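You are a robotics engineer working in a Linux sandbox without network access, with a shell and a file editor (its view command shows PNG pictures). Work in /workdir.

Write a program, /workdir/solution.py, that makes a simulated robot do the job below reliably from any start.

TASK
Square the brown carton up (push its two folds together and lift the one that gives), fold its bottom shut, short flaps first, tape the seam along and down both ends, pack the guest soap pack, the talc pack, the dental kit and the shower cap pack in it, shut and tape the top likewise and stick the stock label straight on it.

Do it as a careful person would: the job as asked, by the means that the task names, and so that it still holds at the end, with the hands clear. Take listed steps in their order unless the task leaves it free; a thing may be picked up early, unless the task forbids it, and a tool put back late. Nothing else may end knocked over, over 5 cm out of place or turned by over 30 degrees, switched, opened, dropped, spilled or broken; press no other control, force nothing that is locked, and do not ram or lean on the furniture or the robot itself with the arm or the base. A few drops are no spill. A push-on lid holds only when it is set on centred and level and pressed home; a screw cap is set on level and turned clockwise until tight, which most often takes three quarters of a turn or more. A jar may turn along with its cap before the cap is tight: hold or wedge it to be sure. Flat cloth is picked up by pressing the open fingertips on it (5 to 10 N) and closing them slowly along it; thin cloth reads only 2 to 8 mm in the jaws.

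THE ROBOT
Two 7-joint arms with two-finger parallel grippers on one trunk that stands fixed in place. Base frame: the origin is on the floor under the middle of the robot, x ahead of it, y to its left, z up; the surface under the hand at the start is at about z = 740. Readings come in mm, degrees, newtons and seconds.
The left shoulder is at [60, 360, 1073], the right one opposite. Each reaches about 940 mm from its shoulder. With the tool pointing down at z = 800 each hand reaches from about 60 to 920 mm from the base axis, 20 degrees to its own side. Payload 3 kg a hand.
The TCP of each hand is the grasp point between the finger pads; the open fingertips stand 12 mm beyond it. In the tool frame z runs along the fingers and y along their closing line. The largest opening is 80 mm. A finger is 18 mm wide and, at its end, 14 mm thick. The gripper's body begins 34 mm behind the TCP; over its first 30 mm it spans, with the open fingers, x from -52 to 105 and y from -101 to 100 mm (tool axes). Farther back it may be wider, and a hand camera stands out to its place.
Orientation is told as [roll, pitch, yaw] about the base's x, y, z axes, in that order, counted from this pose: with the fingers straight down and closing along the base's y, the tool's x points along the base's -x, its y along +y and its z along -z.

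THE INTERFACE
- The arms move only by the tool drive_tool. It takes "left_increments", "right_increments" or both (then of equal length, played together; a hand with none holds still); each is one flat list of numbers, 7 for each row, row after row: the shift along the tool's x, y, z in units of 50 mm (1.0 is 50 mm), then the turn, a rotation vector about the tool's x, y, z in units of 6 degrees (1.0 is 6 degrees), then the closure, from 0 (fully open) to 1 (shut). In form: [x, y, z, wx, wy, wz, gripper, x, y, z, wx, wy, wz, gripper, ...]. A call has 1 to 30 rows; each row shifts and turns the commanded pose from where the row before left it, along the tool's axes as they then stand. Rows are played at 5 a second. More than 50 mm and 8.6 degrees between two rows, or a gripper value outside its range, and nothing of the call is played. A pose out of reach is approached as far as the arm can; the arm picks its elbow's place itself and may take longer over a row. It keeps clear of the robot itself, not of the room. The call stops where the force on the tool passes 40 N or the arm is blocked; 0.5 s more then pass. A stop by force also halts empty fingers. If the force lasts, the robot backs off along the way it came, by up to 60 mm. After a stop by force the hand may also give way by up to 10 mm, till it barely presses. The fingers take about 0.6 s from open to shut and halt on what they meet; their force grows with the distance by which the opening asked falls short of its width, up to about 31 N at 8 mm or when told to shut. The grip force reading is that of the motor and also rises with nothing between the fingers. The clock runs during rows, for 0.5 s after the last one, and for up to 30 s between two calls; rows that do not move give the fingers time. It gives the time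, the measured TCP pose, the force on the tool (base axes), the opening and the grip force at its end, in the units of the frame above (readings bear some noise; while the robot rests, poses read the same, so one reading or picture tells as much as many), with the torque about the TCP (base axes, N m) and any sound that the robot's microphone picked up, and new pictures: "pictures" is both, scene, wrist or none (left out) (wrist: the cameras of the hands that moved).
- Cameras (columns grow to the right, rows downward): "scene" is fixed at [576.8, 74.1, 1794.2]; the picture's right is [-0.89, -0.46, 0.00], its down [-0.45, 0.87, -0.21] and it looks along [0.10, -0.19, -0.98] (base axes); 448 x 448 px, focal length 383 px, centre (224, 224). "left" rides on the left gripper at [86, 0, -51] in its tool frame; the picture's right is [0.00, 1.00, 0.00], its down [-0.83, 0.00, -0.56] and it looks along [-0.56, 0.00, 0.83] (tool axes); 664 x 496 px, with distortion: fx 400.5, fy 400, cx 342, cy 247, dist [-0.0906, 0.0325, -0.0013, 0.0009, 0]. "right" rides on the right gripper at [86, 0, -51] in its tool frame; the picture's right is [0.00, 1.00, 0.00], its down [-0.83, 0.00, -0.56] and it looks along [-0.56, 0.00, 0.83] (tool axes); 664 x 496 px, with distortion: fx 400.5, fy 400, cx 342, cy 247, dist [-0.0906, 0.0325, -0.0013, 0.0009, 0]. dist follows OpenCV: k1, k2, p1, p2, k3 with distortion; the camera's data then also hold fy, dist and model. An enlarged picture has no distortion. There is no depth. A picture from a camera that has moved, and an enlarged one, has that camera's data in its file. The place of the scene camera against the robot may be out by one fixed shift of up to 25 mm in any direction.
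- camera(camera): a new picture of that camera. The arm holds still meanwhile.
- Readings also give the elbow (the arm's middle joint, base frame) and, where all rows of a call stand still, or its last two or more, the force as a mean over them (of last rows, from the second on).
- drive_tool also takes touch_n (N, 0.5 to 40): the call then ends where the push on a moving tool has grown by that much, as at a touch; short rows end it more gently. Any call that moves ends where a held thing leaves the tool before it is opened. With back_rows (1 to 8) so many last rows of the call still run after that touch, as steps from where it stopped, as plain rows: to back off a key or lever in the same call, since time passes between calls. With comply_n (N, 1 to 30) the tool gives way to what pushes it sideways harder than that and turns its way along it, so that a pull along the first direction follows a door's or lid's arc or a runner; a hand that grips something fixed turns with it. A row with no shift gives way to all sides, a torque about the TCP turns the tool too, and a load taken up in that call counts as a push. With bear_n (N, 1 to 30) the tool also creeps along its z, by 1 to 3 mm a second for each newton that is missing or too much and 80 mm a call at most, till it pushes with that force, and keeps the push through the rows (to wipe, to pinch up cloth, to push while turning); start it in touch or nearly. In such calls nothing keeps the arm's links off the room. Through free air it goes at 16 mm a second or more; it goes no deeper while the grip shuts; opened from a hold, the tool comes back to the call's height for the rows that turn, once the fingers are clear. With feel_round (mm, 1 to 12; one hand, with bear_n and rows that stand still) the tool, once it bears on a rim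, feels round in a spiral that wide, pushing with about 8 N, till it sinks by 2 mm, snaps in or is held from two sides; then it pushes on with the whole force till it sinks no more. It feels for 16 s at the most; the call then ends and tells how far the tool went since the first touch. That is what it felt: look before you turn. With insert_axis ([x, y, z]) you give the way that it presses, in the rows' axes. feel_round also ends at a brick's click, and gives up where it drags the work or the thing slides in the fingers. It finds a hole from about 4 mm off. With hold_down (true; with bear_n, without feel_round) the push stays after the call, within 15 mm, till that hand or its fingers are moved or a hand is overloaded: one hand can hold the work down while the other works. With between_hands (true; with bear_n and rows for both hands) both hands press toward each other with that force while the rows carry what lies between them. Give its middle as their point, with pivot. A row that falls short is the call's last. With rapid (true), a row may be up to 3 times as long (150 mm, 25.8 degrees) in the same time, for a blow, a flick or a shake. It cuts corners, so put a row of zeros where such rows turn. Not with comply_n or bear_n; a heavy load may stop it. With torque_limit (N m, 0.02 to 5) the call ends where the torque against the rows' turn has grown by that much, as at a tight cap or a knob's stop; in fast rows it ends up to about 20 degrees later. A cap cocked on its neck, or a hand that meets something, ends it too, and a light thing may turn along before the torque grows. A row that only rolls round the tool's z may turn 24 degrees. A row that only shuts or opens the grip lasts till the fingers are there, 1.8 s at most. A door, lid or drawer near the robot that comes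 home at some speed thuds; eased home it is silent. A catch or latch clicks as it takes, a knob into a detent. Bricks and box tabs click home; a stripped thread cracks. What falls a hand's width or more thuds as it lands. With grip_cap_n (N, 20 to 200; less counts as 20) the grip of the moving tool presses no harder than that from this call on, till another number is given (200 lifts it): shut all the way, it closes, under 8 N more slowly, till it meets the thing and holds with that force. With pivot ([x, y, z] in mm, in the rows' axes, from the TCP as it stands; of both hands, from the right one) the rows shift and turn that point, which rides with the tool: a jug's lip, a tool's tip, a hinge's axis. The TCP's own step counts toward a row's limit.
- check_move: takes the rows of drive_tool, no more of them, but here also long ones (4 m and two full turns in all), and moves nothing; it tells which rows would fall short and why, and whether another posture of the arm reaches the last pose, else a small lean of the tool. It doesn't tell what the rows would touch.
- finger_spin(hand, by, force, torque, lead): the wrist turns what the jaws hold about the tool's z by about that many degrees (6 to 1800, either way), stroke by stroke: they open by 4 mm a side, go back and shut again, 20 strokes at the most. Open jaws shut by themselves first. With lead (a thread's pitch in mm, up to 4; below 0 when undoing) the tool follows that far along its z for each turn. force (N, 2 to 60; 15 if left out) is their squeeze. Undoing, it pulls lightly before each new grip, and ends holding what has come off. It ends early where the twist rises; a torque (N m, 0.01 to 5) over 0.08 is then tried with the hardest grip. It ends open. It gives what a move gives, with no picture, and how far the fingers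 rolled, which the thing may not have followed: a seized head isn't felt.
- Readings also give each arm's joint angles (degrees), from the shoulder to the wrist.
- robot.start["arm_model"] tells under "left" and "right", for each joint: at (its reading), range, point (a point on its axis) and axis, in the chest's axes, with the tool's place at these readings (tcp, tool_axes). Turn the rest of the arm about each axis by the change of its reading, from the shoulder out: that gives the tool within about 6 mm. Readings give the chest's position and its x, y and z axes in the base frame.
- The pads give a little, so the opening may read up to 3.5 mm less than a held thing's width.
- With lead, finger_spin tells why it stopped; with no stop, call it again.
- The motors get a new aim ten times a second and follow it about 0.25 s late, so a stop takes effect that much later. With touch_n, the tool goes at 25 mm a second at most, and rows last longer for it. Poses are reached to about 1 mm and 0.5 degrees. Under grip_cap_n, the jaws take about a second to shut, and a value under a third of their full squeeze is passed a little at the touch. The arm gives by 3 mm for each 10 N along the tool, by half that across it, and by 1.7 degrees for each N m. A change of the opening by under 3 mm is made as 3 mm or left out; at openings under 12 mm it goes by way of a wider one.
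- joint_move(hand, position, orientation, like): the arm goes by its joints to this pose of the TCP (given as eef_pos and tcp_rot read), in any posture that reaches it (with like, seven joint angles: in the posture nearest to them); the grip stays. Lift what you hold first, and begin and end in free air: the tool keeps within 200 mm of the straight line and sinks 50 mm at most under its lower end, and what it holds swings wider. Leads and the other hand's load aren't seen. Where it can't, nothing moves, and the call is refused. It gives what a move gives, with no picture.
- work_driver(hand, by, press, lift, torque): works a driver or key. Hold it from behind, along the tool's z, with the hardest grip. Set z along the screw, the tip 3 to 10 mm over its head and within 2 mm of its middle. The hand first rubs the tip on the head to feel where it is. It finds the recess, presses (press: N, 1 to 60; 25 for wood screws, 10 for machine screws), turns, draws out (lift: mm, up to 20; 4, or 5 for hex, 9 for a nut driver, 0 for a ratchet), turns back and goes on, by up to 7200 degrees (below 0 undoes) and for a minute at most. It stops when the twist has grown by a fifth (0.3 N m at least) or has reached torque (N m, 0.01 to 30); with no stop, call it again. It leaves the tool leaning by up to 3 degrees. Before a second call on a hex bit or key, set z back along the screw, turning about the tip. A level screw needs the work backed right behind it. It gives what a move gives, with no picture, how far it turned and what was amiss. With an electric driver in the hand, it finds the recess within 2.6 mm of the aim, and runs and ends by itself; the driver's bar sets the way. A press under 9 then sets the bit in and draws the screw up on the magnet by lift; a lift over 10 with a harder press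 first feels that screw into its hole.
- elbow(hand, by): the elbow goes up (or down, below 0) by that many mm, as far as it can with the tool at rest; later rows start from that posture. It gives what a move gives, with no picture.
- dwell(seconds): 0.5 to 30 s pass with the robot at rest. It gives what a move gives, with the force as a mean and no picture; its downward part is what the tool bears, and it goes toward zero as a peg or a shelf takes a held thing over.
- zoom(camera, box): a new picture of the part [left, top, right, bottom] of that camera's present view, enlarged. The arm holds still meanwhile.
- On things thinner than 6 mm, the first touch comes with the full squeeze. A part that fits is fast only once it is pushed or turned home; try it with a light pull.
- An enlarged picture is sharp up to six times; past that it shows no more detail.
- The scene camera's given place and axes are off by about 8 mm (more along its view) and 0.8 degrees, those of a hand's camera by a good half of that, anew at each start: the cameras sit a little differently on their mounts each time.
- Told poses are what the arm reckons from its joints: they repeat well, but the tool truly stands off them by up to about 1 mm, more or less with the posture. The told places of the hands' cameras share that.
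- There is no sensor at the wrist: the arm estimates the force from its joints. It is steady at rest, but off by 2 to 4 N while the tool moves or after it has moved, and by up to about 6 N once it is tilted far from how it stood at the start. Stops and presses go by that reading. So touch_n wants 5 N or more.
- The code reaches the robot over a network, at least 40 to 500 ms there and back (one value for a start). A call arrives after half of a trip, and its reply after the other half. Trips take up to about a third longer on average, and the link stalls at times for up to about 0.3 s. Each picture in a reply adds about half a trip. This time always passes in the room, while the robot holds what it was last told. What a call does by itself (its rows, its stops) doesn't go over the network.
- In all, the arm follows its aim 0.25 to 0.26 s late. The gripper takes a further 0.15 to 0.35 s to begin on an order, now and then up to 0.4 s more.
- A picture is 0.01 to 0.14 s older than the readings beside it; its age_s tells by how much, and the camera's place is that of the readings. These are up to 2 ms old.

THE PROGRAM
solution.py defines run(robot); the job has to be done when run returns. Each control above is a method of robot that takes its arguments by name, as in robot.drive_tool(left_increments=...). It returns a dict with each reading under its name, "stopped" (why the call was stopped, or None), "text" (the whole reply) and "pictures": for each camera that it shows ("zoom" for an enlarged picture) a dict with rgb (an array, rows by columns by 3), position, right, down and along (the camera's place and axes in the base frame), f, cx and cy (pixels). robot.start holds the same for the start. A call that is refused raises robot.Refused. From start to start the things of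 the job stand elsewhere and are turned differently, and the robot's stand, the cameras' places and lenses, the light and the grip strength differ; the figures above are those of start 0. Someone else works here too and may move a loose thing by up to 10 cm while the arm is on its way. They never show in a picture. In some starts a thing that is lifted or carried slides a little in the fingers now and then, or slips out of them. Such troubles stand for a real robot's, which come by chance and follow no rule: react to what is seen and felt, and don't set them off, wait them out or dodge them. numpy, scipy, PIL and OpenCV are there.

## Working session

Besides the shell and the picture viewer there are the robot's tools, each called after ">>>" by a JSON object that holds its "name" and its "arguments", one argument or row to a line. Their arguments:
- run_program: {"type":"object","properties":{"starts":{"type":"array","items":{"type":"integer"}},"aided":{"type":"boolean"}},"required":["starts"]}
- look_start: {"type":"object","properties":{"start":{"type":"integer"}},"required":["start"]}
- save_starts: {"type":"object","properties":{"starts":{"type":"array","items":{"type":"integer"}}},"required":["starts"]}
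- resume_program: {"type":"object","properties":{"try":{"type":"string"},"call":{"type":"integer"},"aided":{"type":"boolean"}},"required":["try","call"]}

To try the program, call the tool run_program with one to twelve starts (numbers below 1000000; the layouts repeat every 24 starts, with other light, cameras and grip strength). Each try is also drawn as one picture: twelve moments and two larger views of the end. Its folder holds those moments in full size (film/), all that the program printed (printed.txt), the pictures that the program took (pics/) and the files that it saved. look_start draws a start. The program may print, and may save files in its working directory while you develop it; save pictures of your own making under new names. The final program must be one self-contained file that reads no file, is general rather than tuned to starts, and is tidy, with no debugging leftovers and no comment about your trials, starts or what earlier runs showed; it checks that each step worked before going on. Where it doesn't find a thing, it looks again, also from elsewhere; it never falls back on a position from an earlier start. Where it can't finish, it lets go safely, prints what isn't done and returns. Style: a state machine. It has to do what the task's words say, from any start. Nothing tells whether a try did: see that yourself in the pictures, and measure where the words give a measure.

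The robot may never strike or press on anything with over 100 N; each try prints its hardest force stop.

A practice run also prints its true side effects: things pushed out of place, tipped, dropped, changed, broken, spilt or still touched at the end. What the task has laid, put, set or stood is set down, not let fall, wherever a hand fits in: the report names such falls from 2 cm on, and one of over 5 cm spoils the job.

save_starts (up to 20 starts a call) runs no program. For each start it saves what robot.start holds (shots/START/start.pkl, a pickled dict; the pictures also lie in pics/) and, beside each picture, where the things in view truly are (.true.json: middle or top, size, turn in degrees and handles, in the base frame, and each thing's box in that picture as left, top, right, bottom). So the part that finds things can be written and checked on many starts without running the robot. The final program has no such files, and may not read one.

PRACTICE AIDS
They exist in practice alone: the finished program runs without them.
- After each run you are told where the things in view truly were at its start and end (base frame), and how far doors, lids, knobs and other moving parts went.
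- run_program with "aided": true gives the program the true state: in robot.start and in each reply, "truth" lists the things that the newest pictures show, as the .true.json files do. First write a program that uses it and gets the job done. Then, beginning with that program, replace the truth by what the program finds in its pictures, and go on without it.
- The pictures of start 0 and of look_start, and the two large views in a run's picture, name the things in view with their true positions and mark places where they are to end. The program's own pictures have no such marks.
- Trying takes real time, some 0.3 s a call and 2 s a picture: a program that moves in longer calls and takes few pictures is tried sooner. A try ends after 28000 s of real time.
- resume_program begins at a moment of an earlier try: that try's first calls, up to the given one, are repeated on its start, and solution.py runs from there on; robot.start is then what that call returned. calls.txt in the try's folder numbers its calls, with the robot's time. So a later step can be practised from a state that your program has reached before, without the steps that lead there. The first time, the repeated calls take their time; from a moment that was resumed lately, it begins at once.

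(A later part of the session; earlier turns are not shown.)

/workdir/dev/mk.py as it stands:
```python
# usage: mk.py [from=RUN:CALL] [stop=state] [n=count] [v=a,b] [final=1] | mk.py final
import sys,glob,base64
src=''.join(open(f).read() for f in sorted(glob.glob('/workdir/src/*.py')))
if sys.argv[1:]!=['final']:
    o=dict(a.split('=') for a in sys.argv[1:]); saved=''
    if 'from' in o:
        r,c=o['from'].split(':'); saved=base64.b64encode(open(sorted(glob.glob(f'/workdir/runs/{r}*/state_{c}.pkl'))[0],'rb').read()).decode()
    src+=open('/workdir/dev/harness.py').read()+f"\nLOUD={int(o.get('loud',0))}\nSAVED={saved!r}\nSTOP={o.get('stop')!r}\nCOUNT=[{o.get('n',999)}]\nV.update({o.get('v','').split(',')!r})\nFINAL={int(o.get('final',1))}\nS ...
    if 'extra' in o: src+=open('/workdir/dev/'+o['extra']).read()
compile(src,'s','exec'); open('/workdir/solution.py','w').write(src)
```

```bash
cd /workdir; python3 dev/mk.py final; wc -l solution.py; python3 -c "import ast;ast.parse(open('solution.py').read())"; python3 -m pyflakes solution.py 2>&1 | head; diff dev/final_b.py solution.py
```

```text
1904 solution.py
python3.13: No module named pyflakes
441,442c441,453
< def find_roll(views, spots):
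<     """The middle of the gun's roll, however the gun lies: among these spots, where most views show its colour."""
---
> def find_long_slide(view, gun):
>     """How far the gun has slid forward in the fingers, if so far that its handle is seen to end."""
>     for slide in range(108, 47, -4):
>         across = apply(gun, grid([slide - 152], np.linspace(-30, -5, 6), [20]))
>         if not colour_share([view], across, "blue", "dark"):
>             return slide
>     return 0
> 
> 
> def find_roll(views, front):
>     """A point on top of the gun's roll, however the gun lies, or none: from where most views show its colour."""
>     spots = grid(np.arange(front, front + 520, 8), np.arange(-900, 200, 8), [TABLE])
>     spots = spots + np.outer(np.arange(15, 250, 8), EZ)[:, None]
446c457
<         return None
---
>         return []
448c459
<     return likely[near[:, near.sum(axis=0).argmax()]].mean(axis=0)
---
>     return [likely[near[:, near.sum(axis=0).argmax()]].mean(axis=0) + 20 * EZ]
867c878
<     def right_hand_room(self, T, opening, carton):
---
>     def right_hand_room(self, T, opening, carton, girth=95):
870c881
<         clear = min(self.hand_room(T, opening, None, carton, self.board), room(forearm, *carton) - 95)
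---
>         clear = min(self.hand_room(T, opening, None, carton, self.board), room(forearm, *carton) - girth)
899,900c910,911
<     def raking(self, point, carton):
<         """A clear pose of the right hand with its fingertips at this point."""
---
>     def raking(self, points, carton):
>         """A clear pose of the right hand with its fingertips at one of these points, and that point."""
902c913,914
<         for forward, leftward, twist in grid((0, 12, 24, 36), (0, 15, 30), range(0, 360, 45)):
---
>         poses = grid((0, 12, 24, 36), (0, 15, 30, 40), range(0, 360, 45))
>         for point, (forward, leftward, twist) in itertools.product(points, poses):
904,905c916,917
<             if (clear := self.right_hand_room(T, 0, carton)) > 0:
<                 options.append((10 * lack(clear, 15) + forward + leftward, T))
---
>             if (clear := self.right_hand_room(T, 0, carton, girth=70)) > 0:
>                 options.append((10 * lack(clear, 20) + forward + leftward, T, point))
1605a1618,1622
>     def put_gun_back(self, *stations):
>         self.arms.travel({"right": self.carton @ gun_pose(*stations[0]) @ self.grip}, step=30)
>         self.swing(*stations, self.station(self.table.gun))
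>         self.set_down("right", self.table.gun @ self.grip)
> 
1607c1624
<         """Looks how the gun truly sits in the fingers: its own weight and each push may shift it there."""
---
>         """Looks how the gun truly sits in the fingers, and tells whether it is held well enough to tape with."""
1611,1614c1628,1631
<         plate_in_sight = gap(self.grip, gun_grasp())[1] < 6
<         if handle_score < SURE["handle"] or (plate_in_sight and plate_score < SURE["side plate"]):
<             raise Trouble("the gun has slipped in the fingers")
<         self.grip = inverse(slip @ pose(slide * EX)) @ self.grip
---
>         plate_hidden = gap(self.grip, gun_grasp())[1] > 6
>         seated = handle_score > SURE["handle"] and (plate_hidden or plate_score > SURE["side plate"])
>         shift = slip @ pose(slide * EX) if seated else pose(find_long_slide(view, gun) * EX)
>         self.grip = inverse(shift) @ self.grip
1616,1617c1633,1637
<         if self.grip[2, 3] > gun_grasp()[2, 3] + 10:
<             raise Trouble("the gun has slid to the fingertips")
---
>         return seated and self.grip[2, 3] < gun_grasp()[2, 3] + 10
> 
>     def check_grip(self):
>         if not self.measure_grip():
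>             raise Trouble("the gun has slipped in the fingers")
1641d1660
<         self.measure_grip()
1678c1697,1698
<         self.swing(self.station(self.table.gun), (150, 0, 90, -390, 30), (145, self.rim - LEG, 90, -125, 90))
---
>         beside = 145, self.rim - LEG, 90, -125, 90
>         self.swing(self.station(self.table.gun), (150, 0, 90, -390, 30), beside)
1679a1700,1702
>         if not self.measure_grip():
>             self.put_gun_back(beside, (60, 0, 90, -400, 90), (60, 0, 90, -400, 30))
>             raise Trouble("the gun had slipped in the fingers and is laid down")
1683c1706
<         self.measure_grip()
---
>         self.check_grip()
1693a1717
>         self.check_grip()
1700,1701c1724
<         self.swing(beside, self.station(self.table.gun))
<         self.set_down("right", self.table.gun @ self.grip)
---
>         self.put_gun_back(beside)
1762,1764c1785,1790
<         spots = grid(np.arange(table.front, table.front + 520, 8), np.arange(-900, 200, 8), [0])
<         roll = find_roll(views, spots + np.outer(np.arange(15, 250, 8) + TABLE, EZ)[:, None])
<         steps = None if roll is None else table.raking(roll + 20 * EZ, self.carton_box())
---
>         gun, upturned, score = find_gun(views, table.front, table.gun)
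>         if score > SURE["tape gun"]:
>             points, bearing = apply(gun, drum(33.5, -10 if upturned else 10, 34, 50)), {}
>         else:
>             points, bearing = find_roll(views, table.front), {"bear_n": 9}
>         steps = table.raking(points, self.carton_box())
1767,1768c1793,1795
<         self.cross_over("right", raised(steps[0], 60), jaws=0)
<         if not arms.go({"right": raised(steps[0], TABLE - 10 - roll[2])}, step=5, touch_n=8):
---
>         touch, roll = steps
>         self.cross_over("right", raised(touch, 60), jaws=0)
>         if not arms.go({"right": raised(touch, TABLE + 10 - roll[2])}, step=5, touch_n=8):
1770,1771c1797,1799
<         side = self.carton[1, 3]
<         spots = [(roll[0], min(roll[1], side - 260)), (table.front + 130, max(-700, min(roll[1] - 120, side - 400)))]
---
>         arms.go({"right": raised(arms.aim["right"], -4)})
>         spots = [np.minimum(roll[:2], self.carton[:2, 3] + (230, -260)),
>                  (table.front + 130, max(-700, min(roll[1] - 120, self.carton[1, 3] - 400)))]
1773c1801,1804
<         arms.go({"right": way}, step=10, exact=False, bear_n=9)
---
>         for T in arms.paths({"right": way}, 40, 8)["right"][1:]:
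>             arms.go({"right": T}, step=10, exact=False, **bearing)
>             if arms.at("right")[2, 3] < TABLE + 45:
>                 break
1776c1807
<         table.gun = on_table(*spots[1], -90)
---
>         table.gun = on_table(*arms.aim["right"][:2, 3], -90)
```

>>> {"name": "run_program", "arguments": {
  "starts": [124,125,126,127,128,129,130,131,132,133,134,135]
}}

```text
start 124: the program ran to its end; ended at 932 s after 434 calls; force stops 0; side effects: none; picture: runs/106_start124/film.png
truly, at the start (base frame, mm): brown carton middle [510.0, -219.0, 742.0], turned -82.0 degrees; guest soap pack middle [460.0, -29.0, 756.0], turned 89.0 degrees; brown carton inside top [466.0, -226.0, 818.0], turned -82.0 degrees; talc pack middle [662.0, 80.0, 757.0], turned 75.0 degrees; dental kit middle [489.0, 94.0, 754.0], turned -167.0 degrees; shower cap pack middle [530.0, 218.0, 754.0], turned -41.0 degrees; stock label middle [719.0, -51.0, 815.0], turned -127.0 degrees; brown carton front bottom flap middle [422.0, -232.0, 742.0], turned to 0.0 degrees (shut 90.0, open 0.0); brown carton left bottom flap middle [421.0, -197.0, 748.0], turned to 0.0 degrees (shut 90.0, open 0.0); brown carton left wall middle [505.0, -185.0, 748.0], turned to 2.0 degrees (shut 90.0, open 0.0); brown carton back wall middle [531.0, -368.0, 751.0], turned to 178.0 degrees (shut 90.0, open 0.0); brown carton back bottom flap middle [443.0, -380.0, 751.0], turned to 0.0 degrees (shut 90.0, open 0.0); brown carton left top flap middle [589.0, -173.0, 748.0], turned to 0.0 degrees (shut 90.0, open 0.0); brown carton front top flap middle [598.0, -207.0, 742.0], turned to 0.0 degrees (shut 90.0, open 0.0); brown carton back top flap middle [619.0, -355.0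, 751.0], turned to 0.0 degrees (shut 90.0, open 0.0); label feeder middle [740.0, -67.0, 777.0], turned -127.0 degrees
truly, at the end (base frame, mm): brown carton middle [586.0, -321.0, 792.0], turned -163.0 degrees; stock label middle [563.0, -210.0, 845.0], turned -74.0 degrees; brown carton back top flap middle [552.0, -211.0, 843.0], turned to 90.2 degrees (shut 90.0, open 0.0); brown carton front top flap middle [575.0, -285.0, 843.0], turned to 90.2 degrees (shut 90.0, open 0.0); brown carton back wall middle [541.0, -175.0, 792.0], turned to 90.7 degrees (shut 90.0, open 0.0); brown carton left top flap middle [634.0, -227.0, 839.0], turned to 89.9 degrees (shut 90.0, open 0.0); brown carton right top flap middle [493.0, -269.0, 839.0], turned to 89.9 degrees (shut 90.0, open 0.0); blue tape gun middle [594.0, -585.0, 769.0], turned 2.0 degrees; brown carton left wall middle [671.0, -216.0, 792.0], turned to 89.3 degrees (shut 90.0, open 0.0); brown carton right wall middle [456.0, -280.0, 792.0], turned to 89.3 degrees (shut 90.0, open 0.0); brown carton back bottom flap middle [552.0, -211.0, 742.0], turned to 90.0 degrees (shut 90.0, open 0.0); brown carton front bottom flap middle [575.0, -285.0, 742.0], turned to 90.0 degrees (shut 90.0, open 0.0); label feeder middle [740.0, -67.0, 777.0], turned -127.0 degrees
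truly, parts that move: brown carton front bottom flap turns from 90 (shut) to 0 (open) degrees: 0 at the start, -0.2 to 90.3 on the way, 90 at the end; brown carton left bottom flap turns from 90 (shut) to 0 (open) degrees: 0 at the start, 0 to 144 on the way, 89.7 at the end; brown carton left wall turns from 90 (shut) to 0 (open) degrees: 2 at the start, 2 to 135 on the way, 89.3 at the end; brown carton back wall turns from 90 (shut) to 0 (open) degrees: 178 at the start, 45 to 178 on the way, 90.7 at the end; brown carton back bottom flap turns from 90 (shut) to 0 (open) degrees: 0 at the start, 0 to 90.3 on the way, 90 at the end; brown carton left top flap turns from 90 (shut) to 0 (open) degrees: 0 at the start, -75.4 to 138.7 on the way, 89.9 at the end; brown carton front top flap turns from 90 (shut) to 0 (open) degrees: 0 at the start, -74.1 to 90.3 on the way, 90.2 at the end; brown carton back top flap turns from 90 (shut) to 0 (open) degrees: 0 at the start, -74.3 to 90.3 on the way, 90.2 at the end

start 125: the program ran to its end; ended at 896 s after 430 calls; force stops 0; side effects: none; picture: runs/106_start125/film.png
truly, at the start (base frame, mm): brown carton middle [690.0, -199.0, 742.0], turned -75.0 degrees; guest soap pack middle [602.0, -16.0, 756.0], turned -75.0 degrees; brown carton inside top [647.0, -211.0, 818.0], turned -75.0 degrees; talc pack middle [665.0, 276.0, 757.0], turned 142.0 degrees; dental kit middle [676.0, 85.0, 754.0], turned -8.0 degrees; shower cap pack middle [560.0, 112.0, 754.0], turned 180.0 degrees; stock label middle [839.0, 35.0, 815.0], turned -67.0 degrees; brown carton left bottom flap middle [599.0, -187.0, 748.0], turned to 0.0 degrees (shut 90.0, open 0.0); brown carton front bottom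 flap middle [604.0, -222.0, 742.0], turned to 0.0 degrees (shut 90.0, open 0.0); brown carton left wall middle [681.0, -165.0, 748.0], turned to 2.0 degrees (shut 90.0, open 0.0); brown carton back bottom flap middle [642.0, -367.0, 751.0], turned to 0.0 degrees (shut 90.0, open 0.0); brown carton back wall middle [728.0, -345.0, 751.0], turned to 178.0 degrees (shut 90.0, open 0.0); brown carton left top flap middle [764.0, -144.0, 748.0], turned to 0.0 degrees (shut 90.0, open 0.0); brown carton front top flap middle [776.0, -177.0, 742.0], turned to 0.0 degrees (shut 90.0, open 0.0); label feeder middle [862.0, 45.0, 777.0], turned -67.0 degrees; brown carton back top flap middle [814.0, -322.0, 751.0], turned to 0.0 degrees (shut 90.0, open 0.0)
truly, at the end (base frame, mm): brown carton middle [614.0, -261.0, 792.0], turned -179.0 degrees; stock label middle [619.0, -145.0, 845.0], turned -90.0 degrees; brown carton front top flap middle [613.0, -222.0, 843.0], turned to 90.2 degrees (shut 90.0, open 0.0); brown carton back top flap middle [610.0, -145.0, 843.0], turned to 90.2 degrees (shut 90.0, open 0.0); brown carton back wall middle [609.0, -107.0, 792.0], turned to 90.9 degrees (shut 90.0, open 0.0); brown carton left top flap middle [685.0, -183.0, 839.0], turned to 89.9 degrees (shut 90.0, open 0.0); brown carton right top flap middle [538.0, -184.0, 839.0], turned to 89.9 degrees (shut 90.0, open 0.0); brown carton left wall middle [723.0, -182.0, 792.0], turned to 89.1 degrees (shut 90.0, open 0.0); brown carton right wall middle [500.0, -185.0, 792.0], turned to 89.1 degrees (shut 90.0, open 0.0); brown carton front bottom flap middle [613.0, -222.0, 742.0], turned to 90.0 degrees (shut 90.0, open 0.0); brown carton back bottom flap middle [610.0,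 -145.0, 742.0], turned to 90.0 degrees (shut 90.0, open 0.0); blue tape gun middle [679.0, -614.0, 769.0], turned -2.0 degrees; label feeder middle [863.0, 45.0, 777.0], turned -67.0 degrees; leaflet middle [1004.0, -329.0, 873.0], turned -103.0 degrees
truly, parts that move: brown carton left bottom flap turns from 90 (shut) to 0 (open) degrees: 0 at the start, 0 to 142.9 on the way, 89.7 at the end; brown carton front bottom flap turns from 90 (shut) to 0 (open) degrees: 0 at the start, -0.2 to 90.3 on the way, 90 at the end; brown carton left wall turns from 90 (shut) to 0 (open) degrees: 2 at the start, 2 to 135 on the way, 89.1 at the end; brown carton back bottom flap turns from 90 (shut) to 0 (open) degrees: 0 at the start, 0 to 90.3 on the way, 90 at the end; brown carton back wall turns from 90 (shut) to 0 (open) degrees: 178 at the start, 45 to 178 on the way, 90.9 at the end; brown carton left top flap turns from 90 (shut) to 0 (open) degrees: 0 at the start, -74.7 to 138.7 on the way, 89.9 at the end; brown carton front top flap turns from 90 (shut) to 0 (open) degrees: 0 at the start, -74.4 to 90.3 on the way, 90.2 at the end; brown carton back top flap turns from 90 (shut) to 0 (open) degrees: 0 at the start, -74.8 to 90.3 on the way, 90.2 at the end
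Trouble in pack: the fingers met something beside the guest soap pack

start 126: the program ran to its end; ended at 721 s after 386 calls; force stops 0; side effects: none; picture: runs/106_start126/film.png
truly, at the start (base frame, mm): brown carton middle [594.0, -94.0, 742.0], turned -78.0 degrees; guest soap pack middle [638.0, 109.0, 756.0], turned 29.0 degrees; brown carton inside top [551.0, -104.0, 818.0], turned -78.0 degrees; talc pack middle [518.0, 127.0, 757.0], turned -121.0 degrees; dental kit middle [556.0, 240.0, 754.0], turned -16.0 degrees; shower cap pack middle [693.0, 293.0, 754.0], turned 89.0 degrees; stock label middle [818.0, 93.0, 815.0], turned -61.0 degrees; brown carton back bottom flap middle [538.0, -259.0, 751.0], turned to 0.0 degrees (shut 90.0, open 0.0); brown carton front bottom flap middle [508.0, -113.0, 742.0], turned to 0.0 degrees (shut 90.0, open 0.0); brown carton left bottom flap middle [504.0, -78.0, 748.0], turned to 0.0 degrees (shut 90.0, open 0.0); brown carton back wall middle [625.0, -241.0, 751.0], turned to 178.0 degrees (shut 90.0, open 0.0); brown carton left wall middle [587.0, -60.0, 748.0], turned to 2.0 degrees (shut 90.0, open 0.0); brown carton back top flap middle [712.0, -223.0, 751.0], turned to 0.0 degrees (shut 90.0, open 0.0); brown carton front top flap middle [681.0, -76.0, 742.0], turned to 0.0 degrees (shut 90.0, open 0.0); brown carton left top flap middle [670.0, -43.0, 748.0], turned to 0.0 degrees (shut 90.0, open 0.0); label feeder middle [840.0, 106.0, 777.0], turned -61.0 degrees
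truly, at the end (base frame, mm): brown carton middle [609.0, -73.0, 866.0], turned -180.0 degrees; brown carton inside top [609.0, -149.0, 911.0], turned -180.0 degrees; talc pack middle [545.0, 360.0, 757.0], turned -120.0 degrees; dental kit middle [556.0, 240.0, 754.0], turned -16.0 degrees; shower cap pack middle [693.0, 293.0, 754.0], turned 89.0 degrees; stock label middle [818.0, 93.0, 815.0], turned -61.0 degrees; label feeder middle [840.0, 106.0, 777.0], turned -61.0 degrees; brown carton front bottom flap middle [609.0, -103.0, 940.0], turned to 53.2 degrees (shut 90.0, open 0.0); brown carton left bottom flap middle [681.0, -148.0, 914.0], turned to 88.3 degrees (shut 90.0, open 0.0); brown carton left wall middle [719.0, -149.0, 866.0], turned to 88.4 degrees (shut 90.0, open 0.0); brown carton back bottom flap middle [606.0, -196.0, 940.0], turned to 53.2 degrees (shut 90.0, open 0.0); brown carton front top flap middle [609.0, -73.0, 778.0], turned to 0.9 degrees (shut 90.0, open 0.0); brown carton right bottom flap middle [534.0, -151.0, 914.0], turned to 88.3 degrees (shut 90.0, open 0.0); brown carton left top flap middle [717.0, -149.0, 782.0], turned to 3.6 degrees (shut 90.0, open 0.0)
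truly, parts that move: brown carton back bottom flap turns from 90 (shut) to 0 (open) degrees: 0 at the start, 0 to 90.2 on the way, 53.2 at the end; brown carton front bottom flap turns from 90 (shut) to 0 (open) degrees: 0 at the start, -0.2 to 90.3 on the way, 53.2 at the end; brown carton left bottom flap turns from 90 (shut) to 0 (open) degrees: 0 at the start, 0 to 141.4 on the way, 88.3 at the end; brown carton back wall turns from 90 (shut) to 0 (open) degrees: 178 at the start, 45 to 178 on the way, 91.6 at the end; brown carton left wall turns from 90 (shut) to 0 (open) degrees: 2 at the start, 2 to 135 on the way, 88.4 at the end; brown carton back top flap turns from 90 (shut) to 0 (open) degrees: 0 at the start, 0 to 1.2 on the way, 1.1 at the end; brown carton front top flap turns from 90 (shut) to 0 (open) degrees: 0 at the start, 0 to 1.1 on the way, 0.9 at the end; brown carton left top flap turns from 90 (shut) to 0 (open) degrees: 0 at the start, 0 to 3.6 on the way, 3.6 at the end
Trouble in tape: stopped in row 5 (right hand): the held thing left the tool; the commanded pose is now the measured one
Not done: shut and tape the bottom; pack the talc pack; pack the guest soap pack; pack the shower cap pack; pack the dental kit; shut and tape the top; stick the label on

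start 127: the program ran to its end; ended at 712 s after 391 calls; force stops 0; side effects: none; picture: runs/106_start127/film.png
truly, at the start (base frame, mm): brown carton middle [720.0, -225.0, 742.0], turned -90.0 degrees; guest soap pack middle [597.0, 54.0, 756.0], turned 110.0 degrees; brown carton inside top [675.0, -225.0, 818.0], turned -90.0 degrees; talc pack middle [730.0, 175.0, 757.0], turned 173.0 degrees; dental kit middle [731.0, -37.0, 754.0], turned 31.0 degrees; shower cap pack middle [564.0, 163.0, 754.0], turned -40.0 degrees; stock label middle [845.0, 0.0, 815.0], turned -90.0 degrees; brown carton front bottom flap middle [631.0, -225.0, 742.0], turned to 0.0 degrees (shut 90.0, open 0.0); brown carton back bottom flap middle [631.0, -375.0, 751.0], turned to 0.0 degrees (shut 90.0, open 0.0); brown carton left bottom flap middle [635.0, -190.0, 748.0], turned to 0.0 degrees (shut 90.0, open 0.0); brown carton right bottom flap middle [635.0, -410.0, 744.0], turned to -0.0 degrees (shut 90.0, open 0.0); brown carton back wall middle [720.0, -375.0, 751.0], turned to 178.0 degrees (shut 90.0, open 0.0); brown carton left wall middle [720.0, -190.0, 748.0], turned to 2.0 degrees (shut 90.0, open 0.0); label feeder middle [871.0, 0.0, 777.0], turned -90.0 degrees
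truly, at the end (base frame, mm): brown carton middle [639.0, -91.0, 866.0], turned 178.0 degrees; guest soap pack middle [632.0, 260.0, 756.0], turned 59.0 degrees; brown carton inside top [637.0, -167.0, 911.0], turned 178.0 degrees; talc pack middle [730.0, 175.0, 757.0], turned 173.0 degrees; dental kit middle [851.0, 260.0, 754.0], turned 0.0 degrees; shower cap pack middle [564.0, 163.0, 754.0], turned -40.0 degrees; stock label middle [845.0, 0.0, 815.0], turned -90.0 degrees; brown carton front bottom flap middle [638.0, -121.0, 940.0], turned to 53.2 degrees (shut 90.0, open 0.0); blue tape gun middle [673.0, -557.0, 827.0], turned -150.0 degrees; brown carton left bottom flap middle [708.0, -169.0, 914.0], turned to 88.3 degrees (shut 90.0, open 0.0); label feeder middle [871.0, 0.0, 777.0], turned -90.0 degrees; brown carton left wall middle [747.0, -171.0, 866.0], turned to 88.4 degrees (shut 90.0, open 0.0); brown carton right bottom flap middle [561.0, -166.0, 914.0], turned to 88.4 degrees (shut 90.0, open 0.0); brown carton back bottom flap middle [631.0, -213.0, 940.0], turned to 53.3 degrees (shut 90.0, open 0.0); brown carton front top flap middle [639.0, -91.0, 778.0], turned to 0.9 degrees (shut 90.0, open 0.0)
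truly, parts that move: brown carton front bottom flap turns from 90 (shut) to 0 (open) degrees: 0 at the start, -0.1 to 90.3 on the way, 53.2 at the end; brown carton back bottom flap turns from 90 (shut) to 0 (open) degrees: 0 at the start, 0 to 90.3 on the way, 53.3 at the end; brown carton left bottom flap turns from 90 (shut) to 0 (open) degrees: 0 at the start, 0 to 141.5 on the way, 88.3 at the end; brown carton right bottom flap turns from 90 (shut) to 0 (open) degrees: -0 at the start, -0 to 145.7 on the way, 88.4 at the end; brown carton back wall turns from 90 (shut) to 0 (open) degrees: 178 at the start, 45 to 178 on the way, 91.6 at the end; brown carton left wall turns from 90 (shut) to 0 (open) degrees: 2 at the start, 2 to 135 on the way, 88.4 at the end; brown carton right wall turns from 90 (shut) to 0 (open) degrees: 2 at the start, 2 to 135 on the way, 88.4 at the end; brown carton left top flap turns from 90 (shut) to 0 (open) degrees: 0 at the start, 0 to 1.2 on the way, 1.2 at the end
Trouble in clear_space: stopped in row 4 (left hand): the held thing left the tool; the commanded pose is now the measured one
Trouble in tape: stopped in row 30 (right hand): the held thing left the tool; the commanded pose is now the measured one
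Trouble in rake_gun: the gun's roll is out of sight or out of reach
Trouble in rake_gun: the gun's roll is out of sight or out of reach
Trouble in rake_gun: the gun's roll is out of sight or out of reach
Trouble in rake_gun: the gun's roll is out of sight or out of reach
Trouble in rake_gun: the gun's roll is out of sight or out of reach
Not done: shut and tape the bottom; pack the talc pack; pack the guest soap pack; pack the shower cap pack; pack the dental kit; shut and tape the top; stick the label on

start 128: the program ran to its end; ended at 1092 s after 448 calls; force stops 0; side effects: none; picture: runs/106_start128/film.png
truly, at the start (base frame, mm): brown carton middle [720.0, -225.0, 742.0], turned -90.0 degrees; guest soap pack middle [591.0, 10.0, 756.0], turned 14.0 degrees; brown carton inside top [675.0, -225.0, 818.0], turned -90.0 degrees; talc pack middle [849.0, 150.0, 757.0], turned -114.0 degrees; dental kit middle [690.0, 10.0, 754.0], turned -93.0 degrees; shower cap pack middle [732.0, 177.0, 754.0], turned 44.0 degrees; stock label middle [845.0, 0.0, 815.0], turned -90.0 degrees; brown carton back bottom flap middle [631.0, -375.0, 751.0], turned to 0.0 degrees (shut 90.0, open 0.0); brown carton front bottom flap middle [631.0, -225.0, 742.0], turned to 0.0 degrees (shut 90.0, open 0.0); brown carton left bottom flap middle [635.0, -190.0, 748.0], turned to 0.0 degrees (shut 90.0, open 0.0); brown carton back wall middle [720.0, -375.0, 751.0], turned to 178.0 degrees (shut 90.0, open 0.0); brown carton left wall middle [720.0, -190.0, 748.0], turned to 2.0 degrees (shut 90.0, open 0.0); brown carton back top flap middle [809.0, -375.0, 751.0], turned to 0.0 degrees (shut 90.0, open 0.0); brown carton front top flap middle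 [809.0, -225.0, 742.0], turned to 0.0 degrees (shut 90.0, open 0.0); brown carton left top flap middle [805.0, -190.0, 748.0], turned to 0.0 degrees (shut 90.0, open 0.0)
truly, at the end (base frame, mm): brown carton middle [636.0, -242.0, 792.0], turned -180.0 degrees; stock label middle [639.0, -132.0, 845.0], turned -90.0 degrees; brown carton front top flap middle [635.0, -204.0, 843.0], turned to 90.1 degrees (shut 90.0, open 0.0); brown carton back top flap middle [632.0, -127.0, 843.0], turned to 90.2 degrees (shut 90.0, open 0.0); brown carton back wall middle [632.0, -89.0, 792.0], turned to 91.0 degrees (shut 90.0, open 0.0); brown carton left top flap middle [708.0, -166.0, 839.0], turned to 89.9 degrees (shut 90.0, open 0.0); brown carton right top flap middle [560.0, -166.0, 839.0], turned to 89.9 degrees (shut 90.0, open 0.0); brown carton left wall middle [746.0, -165.0, 792.0], turned to 89.0 degrees (shut 90.0, open 0.0); brown carton right wall middle [522.0, -166.0, 792.0], turned to 89.0 degrees (shut 90.0, open 0.0); brown carton front bottom flap middle [635.0, -204.0, 742.0], turned to 90.0 degrees (shut 90.0, open 0.0); brown carton back bottom flap middle [632.0, -127.0, 742.0], turned to 90.0 degrees (shut 90.0, open 0.0); label feeder middle [871.0, 0.0, 777.0], turned -90.0 degrees; blue tape gun middle [744.0, -636.0, 769.0], turned 9.0 degrees
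truly, parts that move: brown carton back bottom flap turns from 90 (shut) to 0 (open) degrees: 0 at the start, 0 to 90.3 on the way, 90 at the end; brown carton front bottom flap turns from 90 (shut) to 0 (open) degrees: 0 at the start, 0 to 90.3 on the way, 90 at the end; brown carton left bottom flap turns from 90 (shut) to 0 (open) degrees: 0 at the start, 0 to 141.8 on the way, 89.7 at the end; brown carton back wall turns from 90 (shut) to 0 (open) degrees: 178 at the start, 45 to 178 on the way, 91 at the end; brown carton left wall turns from 90 (shut) to 0 (open) degrees: 2 at the start, 2 to 135 on the way, 89 at the end; brown carton back top flap turns from 90 (shut) to 0 (open) degrees: 0 at the start, -74.2 to 90.3 on the way, 90.2 at the end; brown carton front top flap turns from 90 (shut) to 0 (open) degrees: 0 at the start, -72.9 to 90.3 on the way, 90.1 at the end; brown carton left top flap turns from 90 (shut) to 0 (open) degrees: 0 at the start, -74.5 to 138.7 on the way, 89.9 at the end

start 129: the program ran to its end; ended at 998 s after 457 calls; force stops 0; side effects: none; picture: runs/106_start129/film.png
truly, at the start (base frame, mm): brown carton middle [658.0, -192.0, 742.0], turned -72.0 degrees; guest soap pack middle [776.0, 188.0, 756.0], turned 74.0 degrees; brown carton inside top [616.0, -206.0, 818.0], turned -72.0 degrees; talc pack middle [631.0, 105.0, 757.0], turned -171.0 degrees; dental kit middle [675.0, 0.0, 754.0], turned 168.0 degrees; shower cap pack middle [671.0, 190.0, 754.0], turned 153.0 degrees; stock label middle [877.0, 26.0, 815.0], turned -94.0 degrees; brown carton left bottom flap middle [567.0, -184.0, 748.0], turned to 0.0 degrees (shut 90.0, open 0.0); brown carton front bottom flap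 middle [574.0, -219.0, 742.0], turned to 0.0 degrees (shut 90.0, open 0.0); brown carton back bottom flap middle [619.0, -362.0, 751.0], turned to 0.0 degrees (shut 90.0, open 0.0); brown carton left wall middle [647.0, -159.0, 748.0], turned to 2.0 degrees (shut 90.0, open 0.0); label feeder middle [902.0, 24.0, 777.0], turned -94.0 degrees; brown carton back wall middle [704.0, -335.0, 751.0], turned to 178.0 degrees (shut 90.0, open 0.0); brown carton left top flap middle [728.0, -133.0, 748.0], turned to 0.0 degrees (shut 90.0, open 0.0); brown carton front top flap middle [743.0, -165.0, 742.0], turned to 0.0 degrees (shut 90.0, open 0.0)
truly, at the end (base frame, mm): brown carton middle [648.0, -218.0, 792.0], turned -179.0 degrees; stock label middle [648.0, -107.0, 845.0], turned -89.0 degrees; brown carton front top flap middle [647.0, -180.0, 843.0], turned to 90.1 degrees (shut 90.0, open 0.0); brown carton back top flap middle [643.0, -103.0, 843.0], turned to 90.2 degrees (shut 90.0, open 0.0); brown carton back wall middle [642.0, -65.0, 792.0], turned to 91.1 degrees (shut 90.0, open 0.0); brown carton left top flap middle [719.0, -140.0, 839.0], turned to 89.9 degrees (shut 90.0, open 0.0); brown carton right top flap middle [571.0, -143.0, 839.0], turned to 89.9 degrees (shut 90.0, open 0.0); brown carton left wall middle [757.0, -139.0, 792.0], turned to 88.9 degrees (shut 90.0, open 0.0); brown carton right wall middle [533.0, -144.0, 792.0], turned to 88.9 degrees (shut 90.0, open 0.0); brown carton front bottom flap middle [647.0, -180.0, 742.0], turned to 90.0 degrees (shut 90.0, open 0.0); brown carton back bottom flap middle [643.0, -103.0, 742.0], turned to 90.0 degrees (shut 90.0, open 0.0); label feeder middle [902.0, 24.0, 777.0], turned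 -94.0 degrees; blue tape gun middle [735.0, -622.0, 769.0], turned 10.0 degrees; leaflet middle [1038.0, -338.0, 873.0], turned -83.0 degrees
truly, parts that move: brown carton left bottom flap turns from 90 (shut) to 0 (open) degrees: 0 at the start, 0 to 142.1 on the way, 89.7 at the end; brown carton front bottom flap turns from 90 (shut) to 0 (open) degrees: 0 at the start, 0 to 90.3 on the way, 90 at the end; brown carton back bottom flap turns from 90 (shut) to 0 (open) degrees: 0 at the start, 0 to 90.3 on the way, 90 at the end; brown carton left wall turns from 90 (shut) to 0 (open) degrees: 2 at the start, 2 to 135 on the way, 88.9 at the end; brown carton back wall turns from 90 (shut) to 0 (open) degrees: 178 at the start, 45 to 178 on the way, 91.1 at the end; brown carton left top flap turns from 90 (shut) to 0 (open) degrees: 0 at the start, -75.1 to 138.7 on the way, 89.9 at the end; brown carton front top flap turns from 90 (shut) to 0 (open) degrees: 0 at the start, -74.1 to 90.3 on the way, 90.1 at the end; brown carton right bottom flap turns from 90 (shut) to 0 (open) degrees: -0 at the start, -0 to 143.1 on the way, 89.7 at the end
Trouble in clear_space: the fingers met something beside the dental kit
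Trouble in pack: stopped in row 11 (left hand): the held thing left the tool; the commanded pose is now the measured one

start 130: the program ran to its end; ended at 1034 s after 484 calls; force stops 0; side effects: none; picture: runs/106_start130/film.png
truly, at the start (base frame, mm): brown carton middle [661.0, -234.0, 742.0], turned -55.0 degrees; guest soap pack middle [592.0, -32.0, 756.0], turned -85.0 degrees; brown carton inside top [625.0, -259.0, 818.0], turned -55.0 degrees; talc pack middle [775.0, 177.0, 757.0], turned -136.0 degrees; dental kit middle [729.0, -5.0, 754.0], turned -152.0 degrees; shower cap pack middle [671.0, 158.0, 754.0], turned 59.0 degrees; stock label middle [864.0, -8.0, 815.0], turned -92.0 degrees; brown carton front bottom flap middle [588.0, -285.0, 742.0], turned to 0.0 degrees (shut 90.0, open 0.0); brown carton left bottom flap middle [572.0, -254.0, 748.0], turned to 0.0 degrees (shut 90.0, open 0.0); brown carton back bottom flap middle [674.0, -408.0, 751.0], turned to 0.0 degrees (shut 90.0, open 0.0); brown carton left wall middle [641.0, -205.0, 748.0], turned to 2.0 degrees (shut 90.0, open 0.0); brown carton back wall middle [747.0, -357.0, 751.0], turned to 178.0 degrees (shut 90.0, open 0.0); brown carton left top flap middle [711.0, -157.0, 748.0], turned to 0.0 degrees (shut 90.0, open 0.0); brown carton front top flap middle [734.0, -183.0, 742.0], turned to 0.0 degrees (shut 90.0, open 0.0); brown carton back top flap middle [820.0, -306.0, 751.0], turned to 0.0 degrees (shut 90.0, open 0.0); label feeder middle [890.0, -9.0, 777.0], turned -92.0 degrees
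truly, at the end (base frame, mm): brown carton middle [644.0, -226.0, 792.0], turned -178.0 degrees; stock label middle [642.0, -114.0, 845.0], turned -88.0 degrees; brown carton back top flap middle [639.0, -111.0, 843.0], turned to 90.2 degrees (shut 90.0, open 0.0); brown carton front top flap middle [642.0, -188.0, 843.0], turned to 90.2 degrees (shut 90.0, open 0.0); brown carton back wall middle [638.0, -73.0, 792.0], turned to 90.3 degrees (shut 90.0, open 0.0); brown carton left top flap middle [715.0, -147.0, 839.0], turned to 89.9 degrees (shut 90.0, open 0.0); brown carton right top flap middle [567.0, -152.0, 839.0], turned to 89.9 degrees (shut 90.0, open 0.0); brown carton left wall middle [753.0, -146.0, 792.0], turned to 89.7 degrees (shut 90.0, open 0.0); brown carton right wall middle [529.0, -153.0, 792.0], turned to 89.7 degrees (shut 90.0, open 0.0); brown carton back bottom flap middle [639.0, -111.0, 742.0], turned to 90.0 degrees (shut 90.0, open 0.0); brown carton front bottom flap middle [642.0, -188.0, 742.0], turned to 90.0 degrees (shut 90.0, open 0.0); label feeder middle [890.0, -9.0, 777.0], turned -92.0 degrees; blue tape gun middle [818.0, -557.0, 769.0], turned 36.0 degrees
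truly, parts that move: brown carton front bottom flap turns from 90 (shut) to 0 (open) degrees: 0 at the start, -0.1 to 90.3 on the way, 90 at the end; brown carton left bottom flap turns from 90 (shut) to 0 (open) degrees: 0 at the start, 0 to 141.8 on the way, 89.7 at the end; brown carton back bottom flap turns from 90 (shut) to 0 (open) degrees: 0 at the start, 0 to 90.3 on the way, 90 at the end; brown carton left wall turns from 90 (shut) to 0 (open) degrees: 2 at the start, 2 to 135 on the way, 89.7 at the end; brown carton back wall turns from 90 (shut) to 0 (open) degrees: 178 at the start, 45 to 178 on the way, 90.3 at the end; brown carton left top flap turns from 90 (shut) to 0 (open) degrees: 0 at the start, -74.2 to 138.8 on the way, 89.9 at the end; brown carton front top flap turns from 90 (shut) to 0 (open) degrees: 0 at the start, -73.3 to 90.3 on the way, 90.2 at the end; brown carton back top flap turns from 90 (shut) to 0 (open) degrees: 0 at the start, -74.4 to 90.3 on the way, 90.2 at the end
Trouble in tape: stopped in row 30 (right hand): the held thing left the tool; the commanded pose is now the measured one

start 131: the program ran to its end; ended at 1048 s after 416 calls; force stops 0; side effects: none; picture: runs/106_start131/film.png
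truly, at the start (base frame, mm): brown carton middle [670.0, -225.0, 742.0], turned -90.0 degrees; guest soap pack middle [571.0, -33.0, 756.0], turned -84.0 degrees; brown carton inside top [625.0, -225.0, 818.0], turned -90.0 degrees; talc pack middle [740.0, 181.0, 757.0], turned -57.0 degrees; dental kit middle [597.0, 138.0, 754.0], turned 81.0 degrees; shower cap pack middle [510.0, 119.0, 754.0], turned 9.0 degrees; stock label middle [795.0, 0.0, 815.0], turned -90.0 degrees; brown carton back bottom flap middle [581.0, -375.0, 751.0], turned to 0.0 degrees (shut 90.0, open 0.0); brown carton front bottom flap middle [581.0, -225.0, 742.0], turned to 0.0 degrees (shut 90.0, open 0.0); brown carton back wall middle [670.0, -375.0, 751.0], turned to 178.0 degrees (shut 90.0, open 0.0); brown carton left bottom flap middle [585.0, -190.0, 748.0], turned to 0.0 degrees (shut 90.0, open 0.0); brown carton left wall middle [670.0, -190.0, 748.0], turned to 2.0 degrees (shut 90.0, open 0.0); brown carton back top flap middle [759.0, -375.0, 751.0], turned to 0.0 degrees (shut 90.0, open 0.0); brown carton front top flap middle [759.0, -225.0, 742.0], turned to 0.0 degrees (shut 90.0, open 0.0); brown carton left top flap middle [755.0, -190.0, 748.0], turned to 0.0 degrees (shut 90.0, open 0.0); label feeder middle [821.0, 0.0, 777.0], turned -90.0 degrees
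truly, at the end (base frame, mm): brown carton middle [609.0, -265.0, 792.0], turned -178.0 degrees; stock label middle [612.0, -154.0, 845.0], turned -88.0 degrees; brown carton front top flap middle [607.0, -227.0, 843.0], turned to 90.1 degrees (shut 90.0, open 0.0); brown carton back top flap middle [603.0, -149.0, 843.0], turned to 90.2 degrees (shut 90.0, open 0.0); brown carton back wall middle [602.0, -111.0, 792.0], turned to 90.6 degrees (shut 90.0, open 0.0); brown carton left top flap middle [679.0, -186.0, 839.0], turned to 89.8 degrees (shut 90.0, open 0.0); brown carton right top flap middle [532.0, -190.0, 839.0], turned to 89.8 degrees (shut 90.0, open 0.0); brown carton left wall middle [717.0, -184.0, 792.0], turned to 89.4 degrees (shut 90.0, open 0.0); label feeder middle [821.0, 0.0, 777.0], turned -90.0 degrees; brown carton right wall middle [493.0, -192.0, 792.0], turned to 89.4 degrees (shut 90.0, open 0.0); brown carton front bottom flap middle [607.0, -227.0, 742.0], turned to 90.0 degrees (shut 90.0, open 0.0); brown carton back bottom flap middle [603.0, -149.0, 742.0], turned to 90.0 degrees (shut 90.0, open 0.0); blue tape gun middle [692.0, -636.0, 769.0], turned 9.0 degrees
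truly, parts that move: brown carton back bottom flap turns from 90 (shut) to 0 (open) degrees: 0 at the start, 0 to 90.3 on the way, 90 at the end; brown carton front bottom flap turns from 90 (shut) to 0 (open) degrees: 0 at the start, -0.3 to 90.3 on the way, 90 at the end; brown carton back wall turns from 90 (shut) to 0 (open) degrees: 178 at the start, 45 to 178 on the way, 90.6 at the end; brown carton left bottom flap turns from 90 (shut) to 0 (open) degrees: 0 at the start, 0 to 142.7 on the way, 89.7 at the end; brown carton left wall turns from 90 (shut) to 0 (open) degrees: 2 at the start, 2 to 135 on the way, 89.4 at the end; brown carton back top flap turns from 90 (shut) to 0 (open) degrees: 0 at the start, -75.2 to 90.3 on the way, 90.2 at the end; brown carton front top flap turns from 90 (shut) to 0 (open) degrees: 0 at the start, -74.8 to 90.3 on the way, 90.1 at the end; brown carton left top flap turns from 90 (shut) to 0 (open) degrees: 0 at the start, -74.6 to 138.8 on the way, 89.8 at the end

start 132: the program ran to its end; ended at 1296 s after 578 calls; force stops 0; side effects: none; picture: runs/106_start132/film.png
truly, at the start (base frame, mm): brown carton middle [649.0, -259.0, 742.0], turned -53.0 degrees; guest soap pack middle [628.0, -17.0, 756.0], turned 15.0 degrees; brown carton inside top [614.0, -286.0, 818.0], turned -53.0 degrees; talc pack middle [771.0, 229.0, 757.0], turned -144.0 degrees; dental kit middle [752.0, 30.0, 754.0], turned 83.0 degrees; shower cap pack middle [597.0, 79.0, 754.0], turned -2.0 degrees; stock label middle [838.0, -17.0, 815.0], turned -82.0 degrees; brown carton front bottom flap middle [578.0, -313.0, 742.0], turned to 0.0 degrees (shut 90.0, open 0.0); brown carton left bottom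 flap middle [560.0, -282.0, 748.0], turned to 0.0 degrees (shut 90.0, open 0.0); brown carton back bottom flap middle [669.0, -432.0, 751.0], turned to 0.0 degrees (shut 90.0, open 0.0); brown carton left wall middle [628.0, -231.0, 748.0], turned to 2.0 degrees (shut 90.0, open 0.0); brown carton back wall middle [740.0, -378.0, 751.0], turned to 178.0 degrees (shut 90.0, open 0.0); brown carton left top flap middle [695.0, -179.0, 748.0], turned to 0.0 degrees (shut 90.0, open 0.0); brown carton front top flap middle [720.0, -205.0, 742.0], turned to 0.0 degrees (shut 90.0, open 0.0); brown carton back top flap middle [811.0, -324.0, 751.0], turned to 0.0 degrees (shut 90.0, open 0.0); blue tape gun middle [763.0, -602.0, 769.0], turned 10.0 degrees
truly, at the end (base frame, mm): brown carton middle [629.0, -258.0, 792.0], turned -179.0 degrees; stock label middle [634.0, -145.0, 845.0], turned -89.0 degrees; brown carton front top flap middle [629.0, -219.0, 843.0], turned to 90.2 degrees (shut 90.0, open 0.0); brown carton back top flap middle [627.0, -142.0, 843.0], turned to 90.2 degrees (shut 90.0, open 0.0); brown carton back wall middle [626.0, -104.0, 792.0], turned to 90.5 degrees (shut 90.0, open 0.0); brown carton left top flap middle [701.0, -180.0, 839.0], turned to 89.9 degrees (shut 90.0, open 0.0); brown carton right top flap middle [554.0, -182.0, 839.0], turned to 89.9 degrees (shut 90.0, open 0.0); brown carton left wall middle [739.0, -179.0, 792.0], turned to 89.5 degrees (shut 90.0, open 0.0); brown carton right wall middle [516.0, -182.0, 792.0], turned to 89.5 degrees (shut 90.0, open 0.0); brown carton front bottom flap middle [629.0, -219.0, 742.0], turned to 90.0 degrees (shut 90.0, open 0.0); brown carton back bottom flap middle [626.0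, -142.0, 742.0], turned to 90.0 degrees (shut 90.0, open 0.0); label feeder middle [864.0, -13.0, 777.0], turned -82.0 degrees; blue tape gun middle [778.0, -601.0, 769.0], turned 8.0 degrees
truly, parts that move: brown carton front bottom flap turns from 90 (shut) to 0 (open) degrees: 0 at the start, -0.2 to 90.3 on the way, 90 at the end; brown carton left bottom flap turns from 90 (shut) to 0 (open) degrees: 0 at the start, 0 to 141 on the way, 89.7 at the end; brown carton back bottom flap turns from 90 (shut) to 0 (open) degrees: 0 at the start, 0 to 90.3 on the way, 90 at the end; brown carton left wall turns from 90 (shut) to 0 (open) degrees: 2 at the start, 2 to 135 on the way, 89.5 at the end; brown carton back wall turns from 90 (shut) to 0 (open) degrees: 178 at the start, 45 to 178 on the way, 90.5 at the end; brown carton left top flap turns from 90 (shut) to 0 (open) degrees: 0 at the start, -75.1 to 138.7 on the way, 89.9 at the end; brown carton front top flap turns from 90 (shut) to 0 (open) degrees: 0 at the start, -73.6 to 90.7 on the way, 90.2 at the end; brown carton back top flap turns from 90 (shut) to 0 (open) degrees: 0 at the start, -74.8 to 90.4 on the way, 90.2 at the end
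Trouble in set_walls: there is nothing to press on
Trouble in set_walls: there is nothing to press on
Trouble in tape: the tape does not stick to the carton

start 133: the program ran to its end; ended at 980 s after 431 calls; force stops 0; side effects: none; picture: runs/106_start133/film.png
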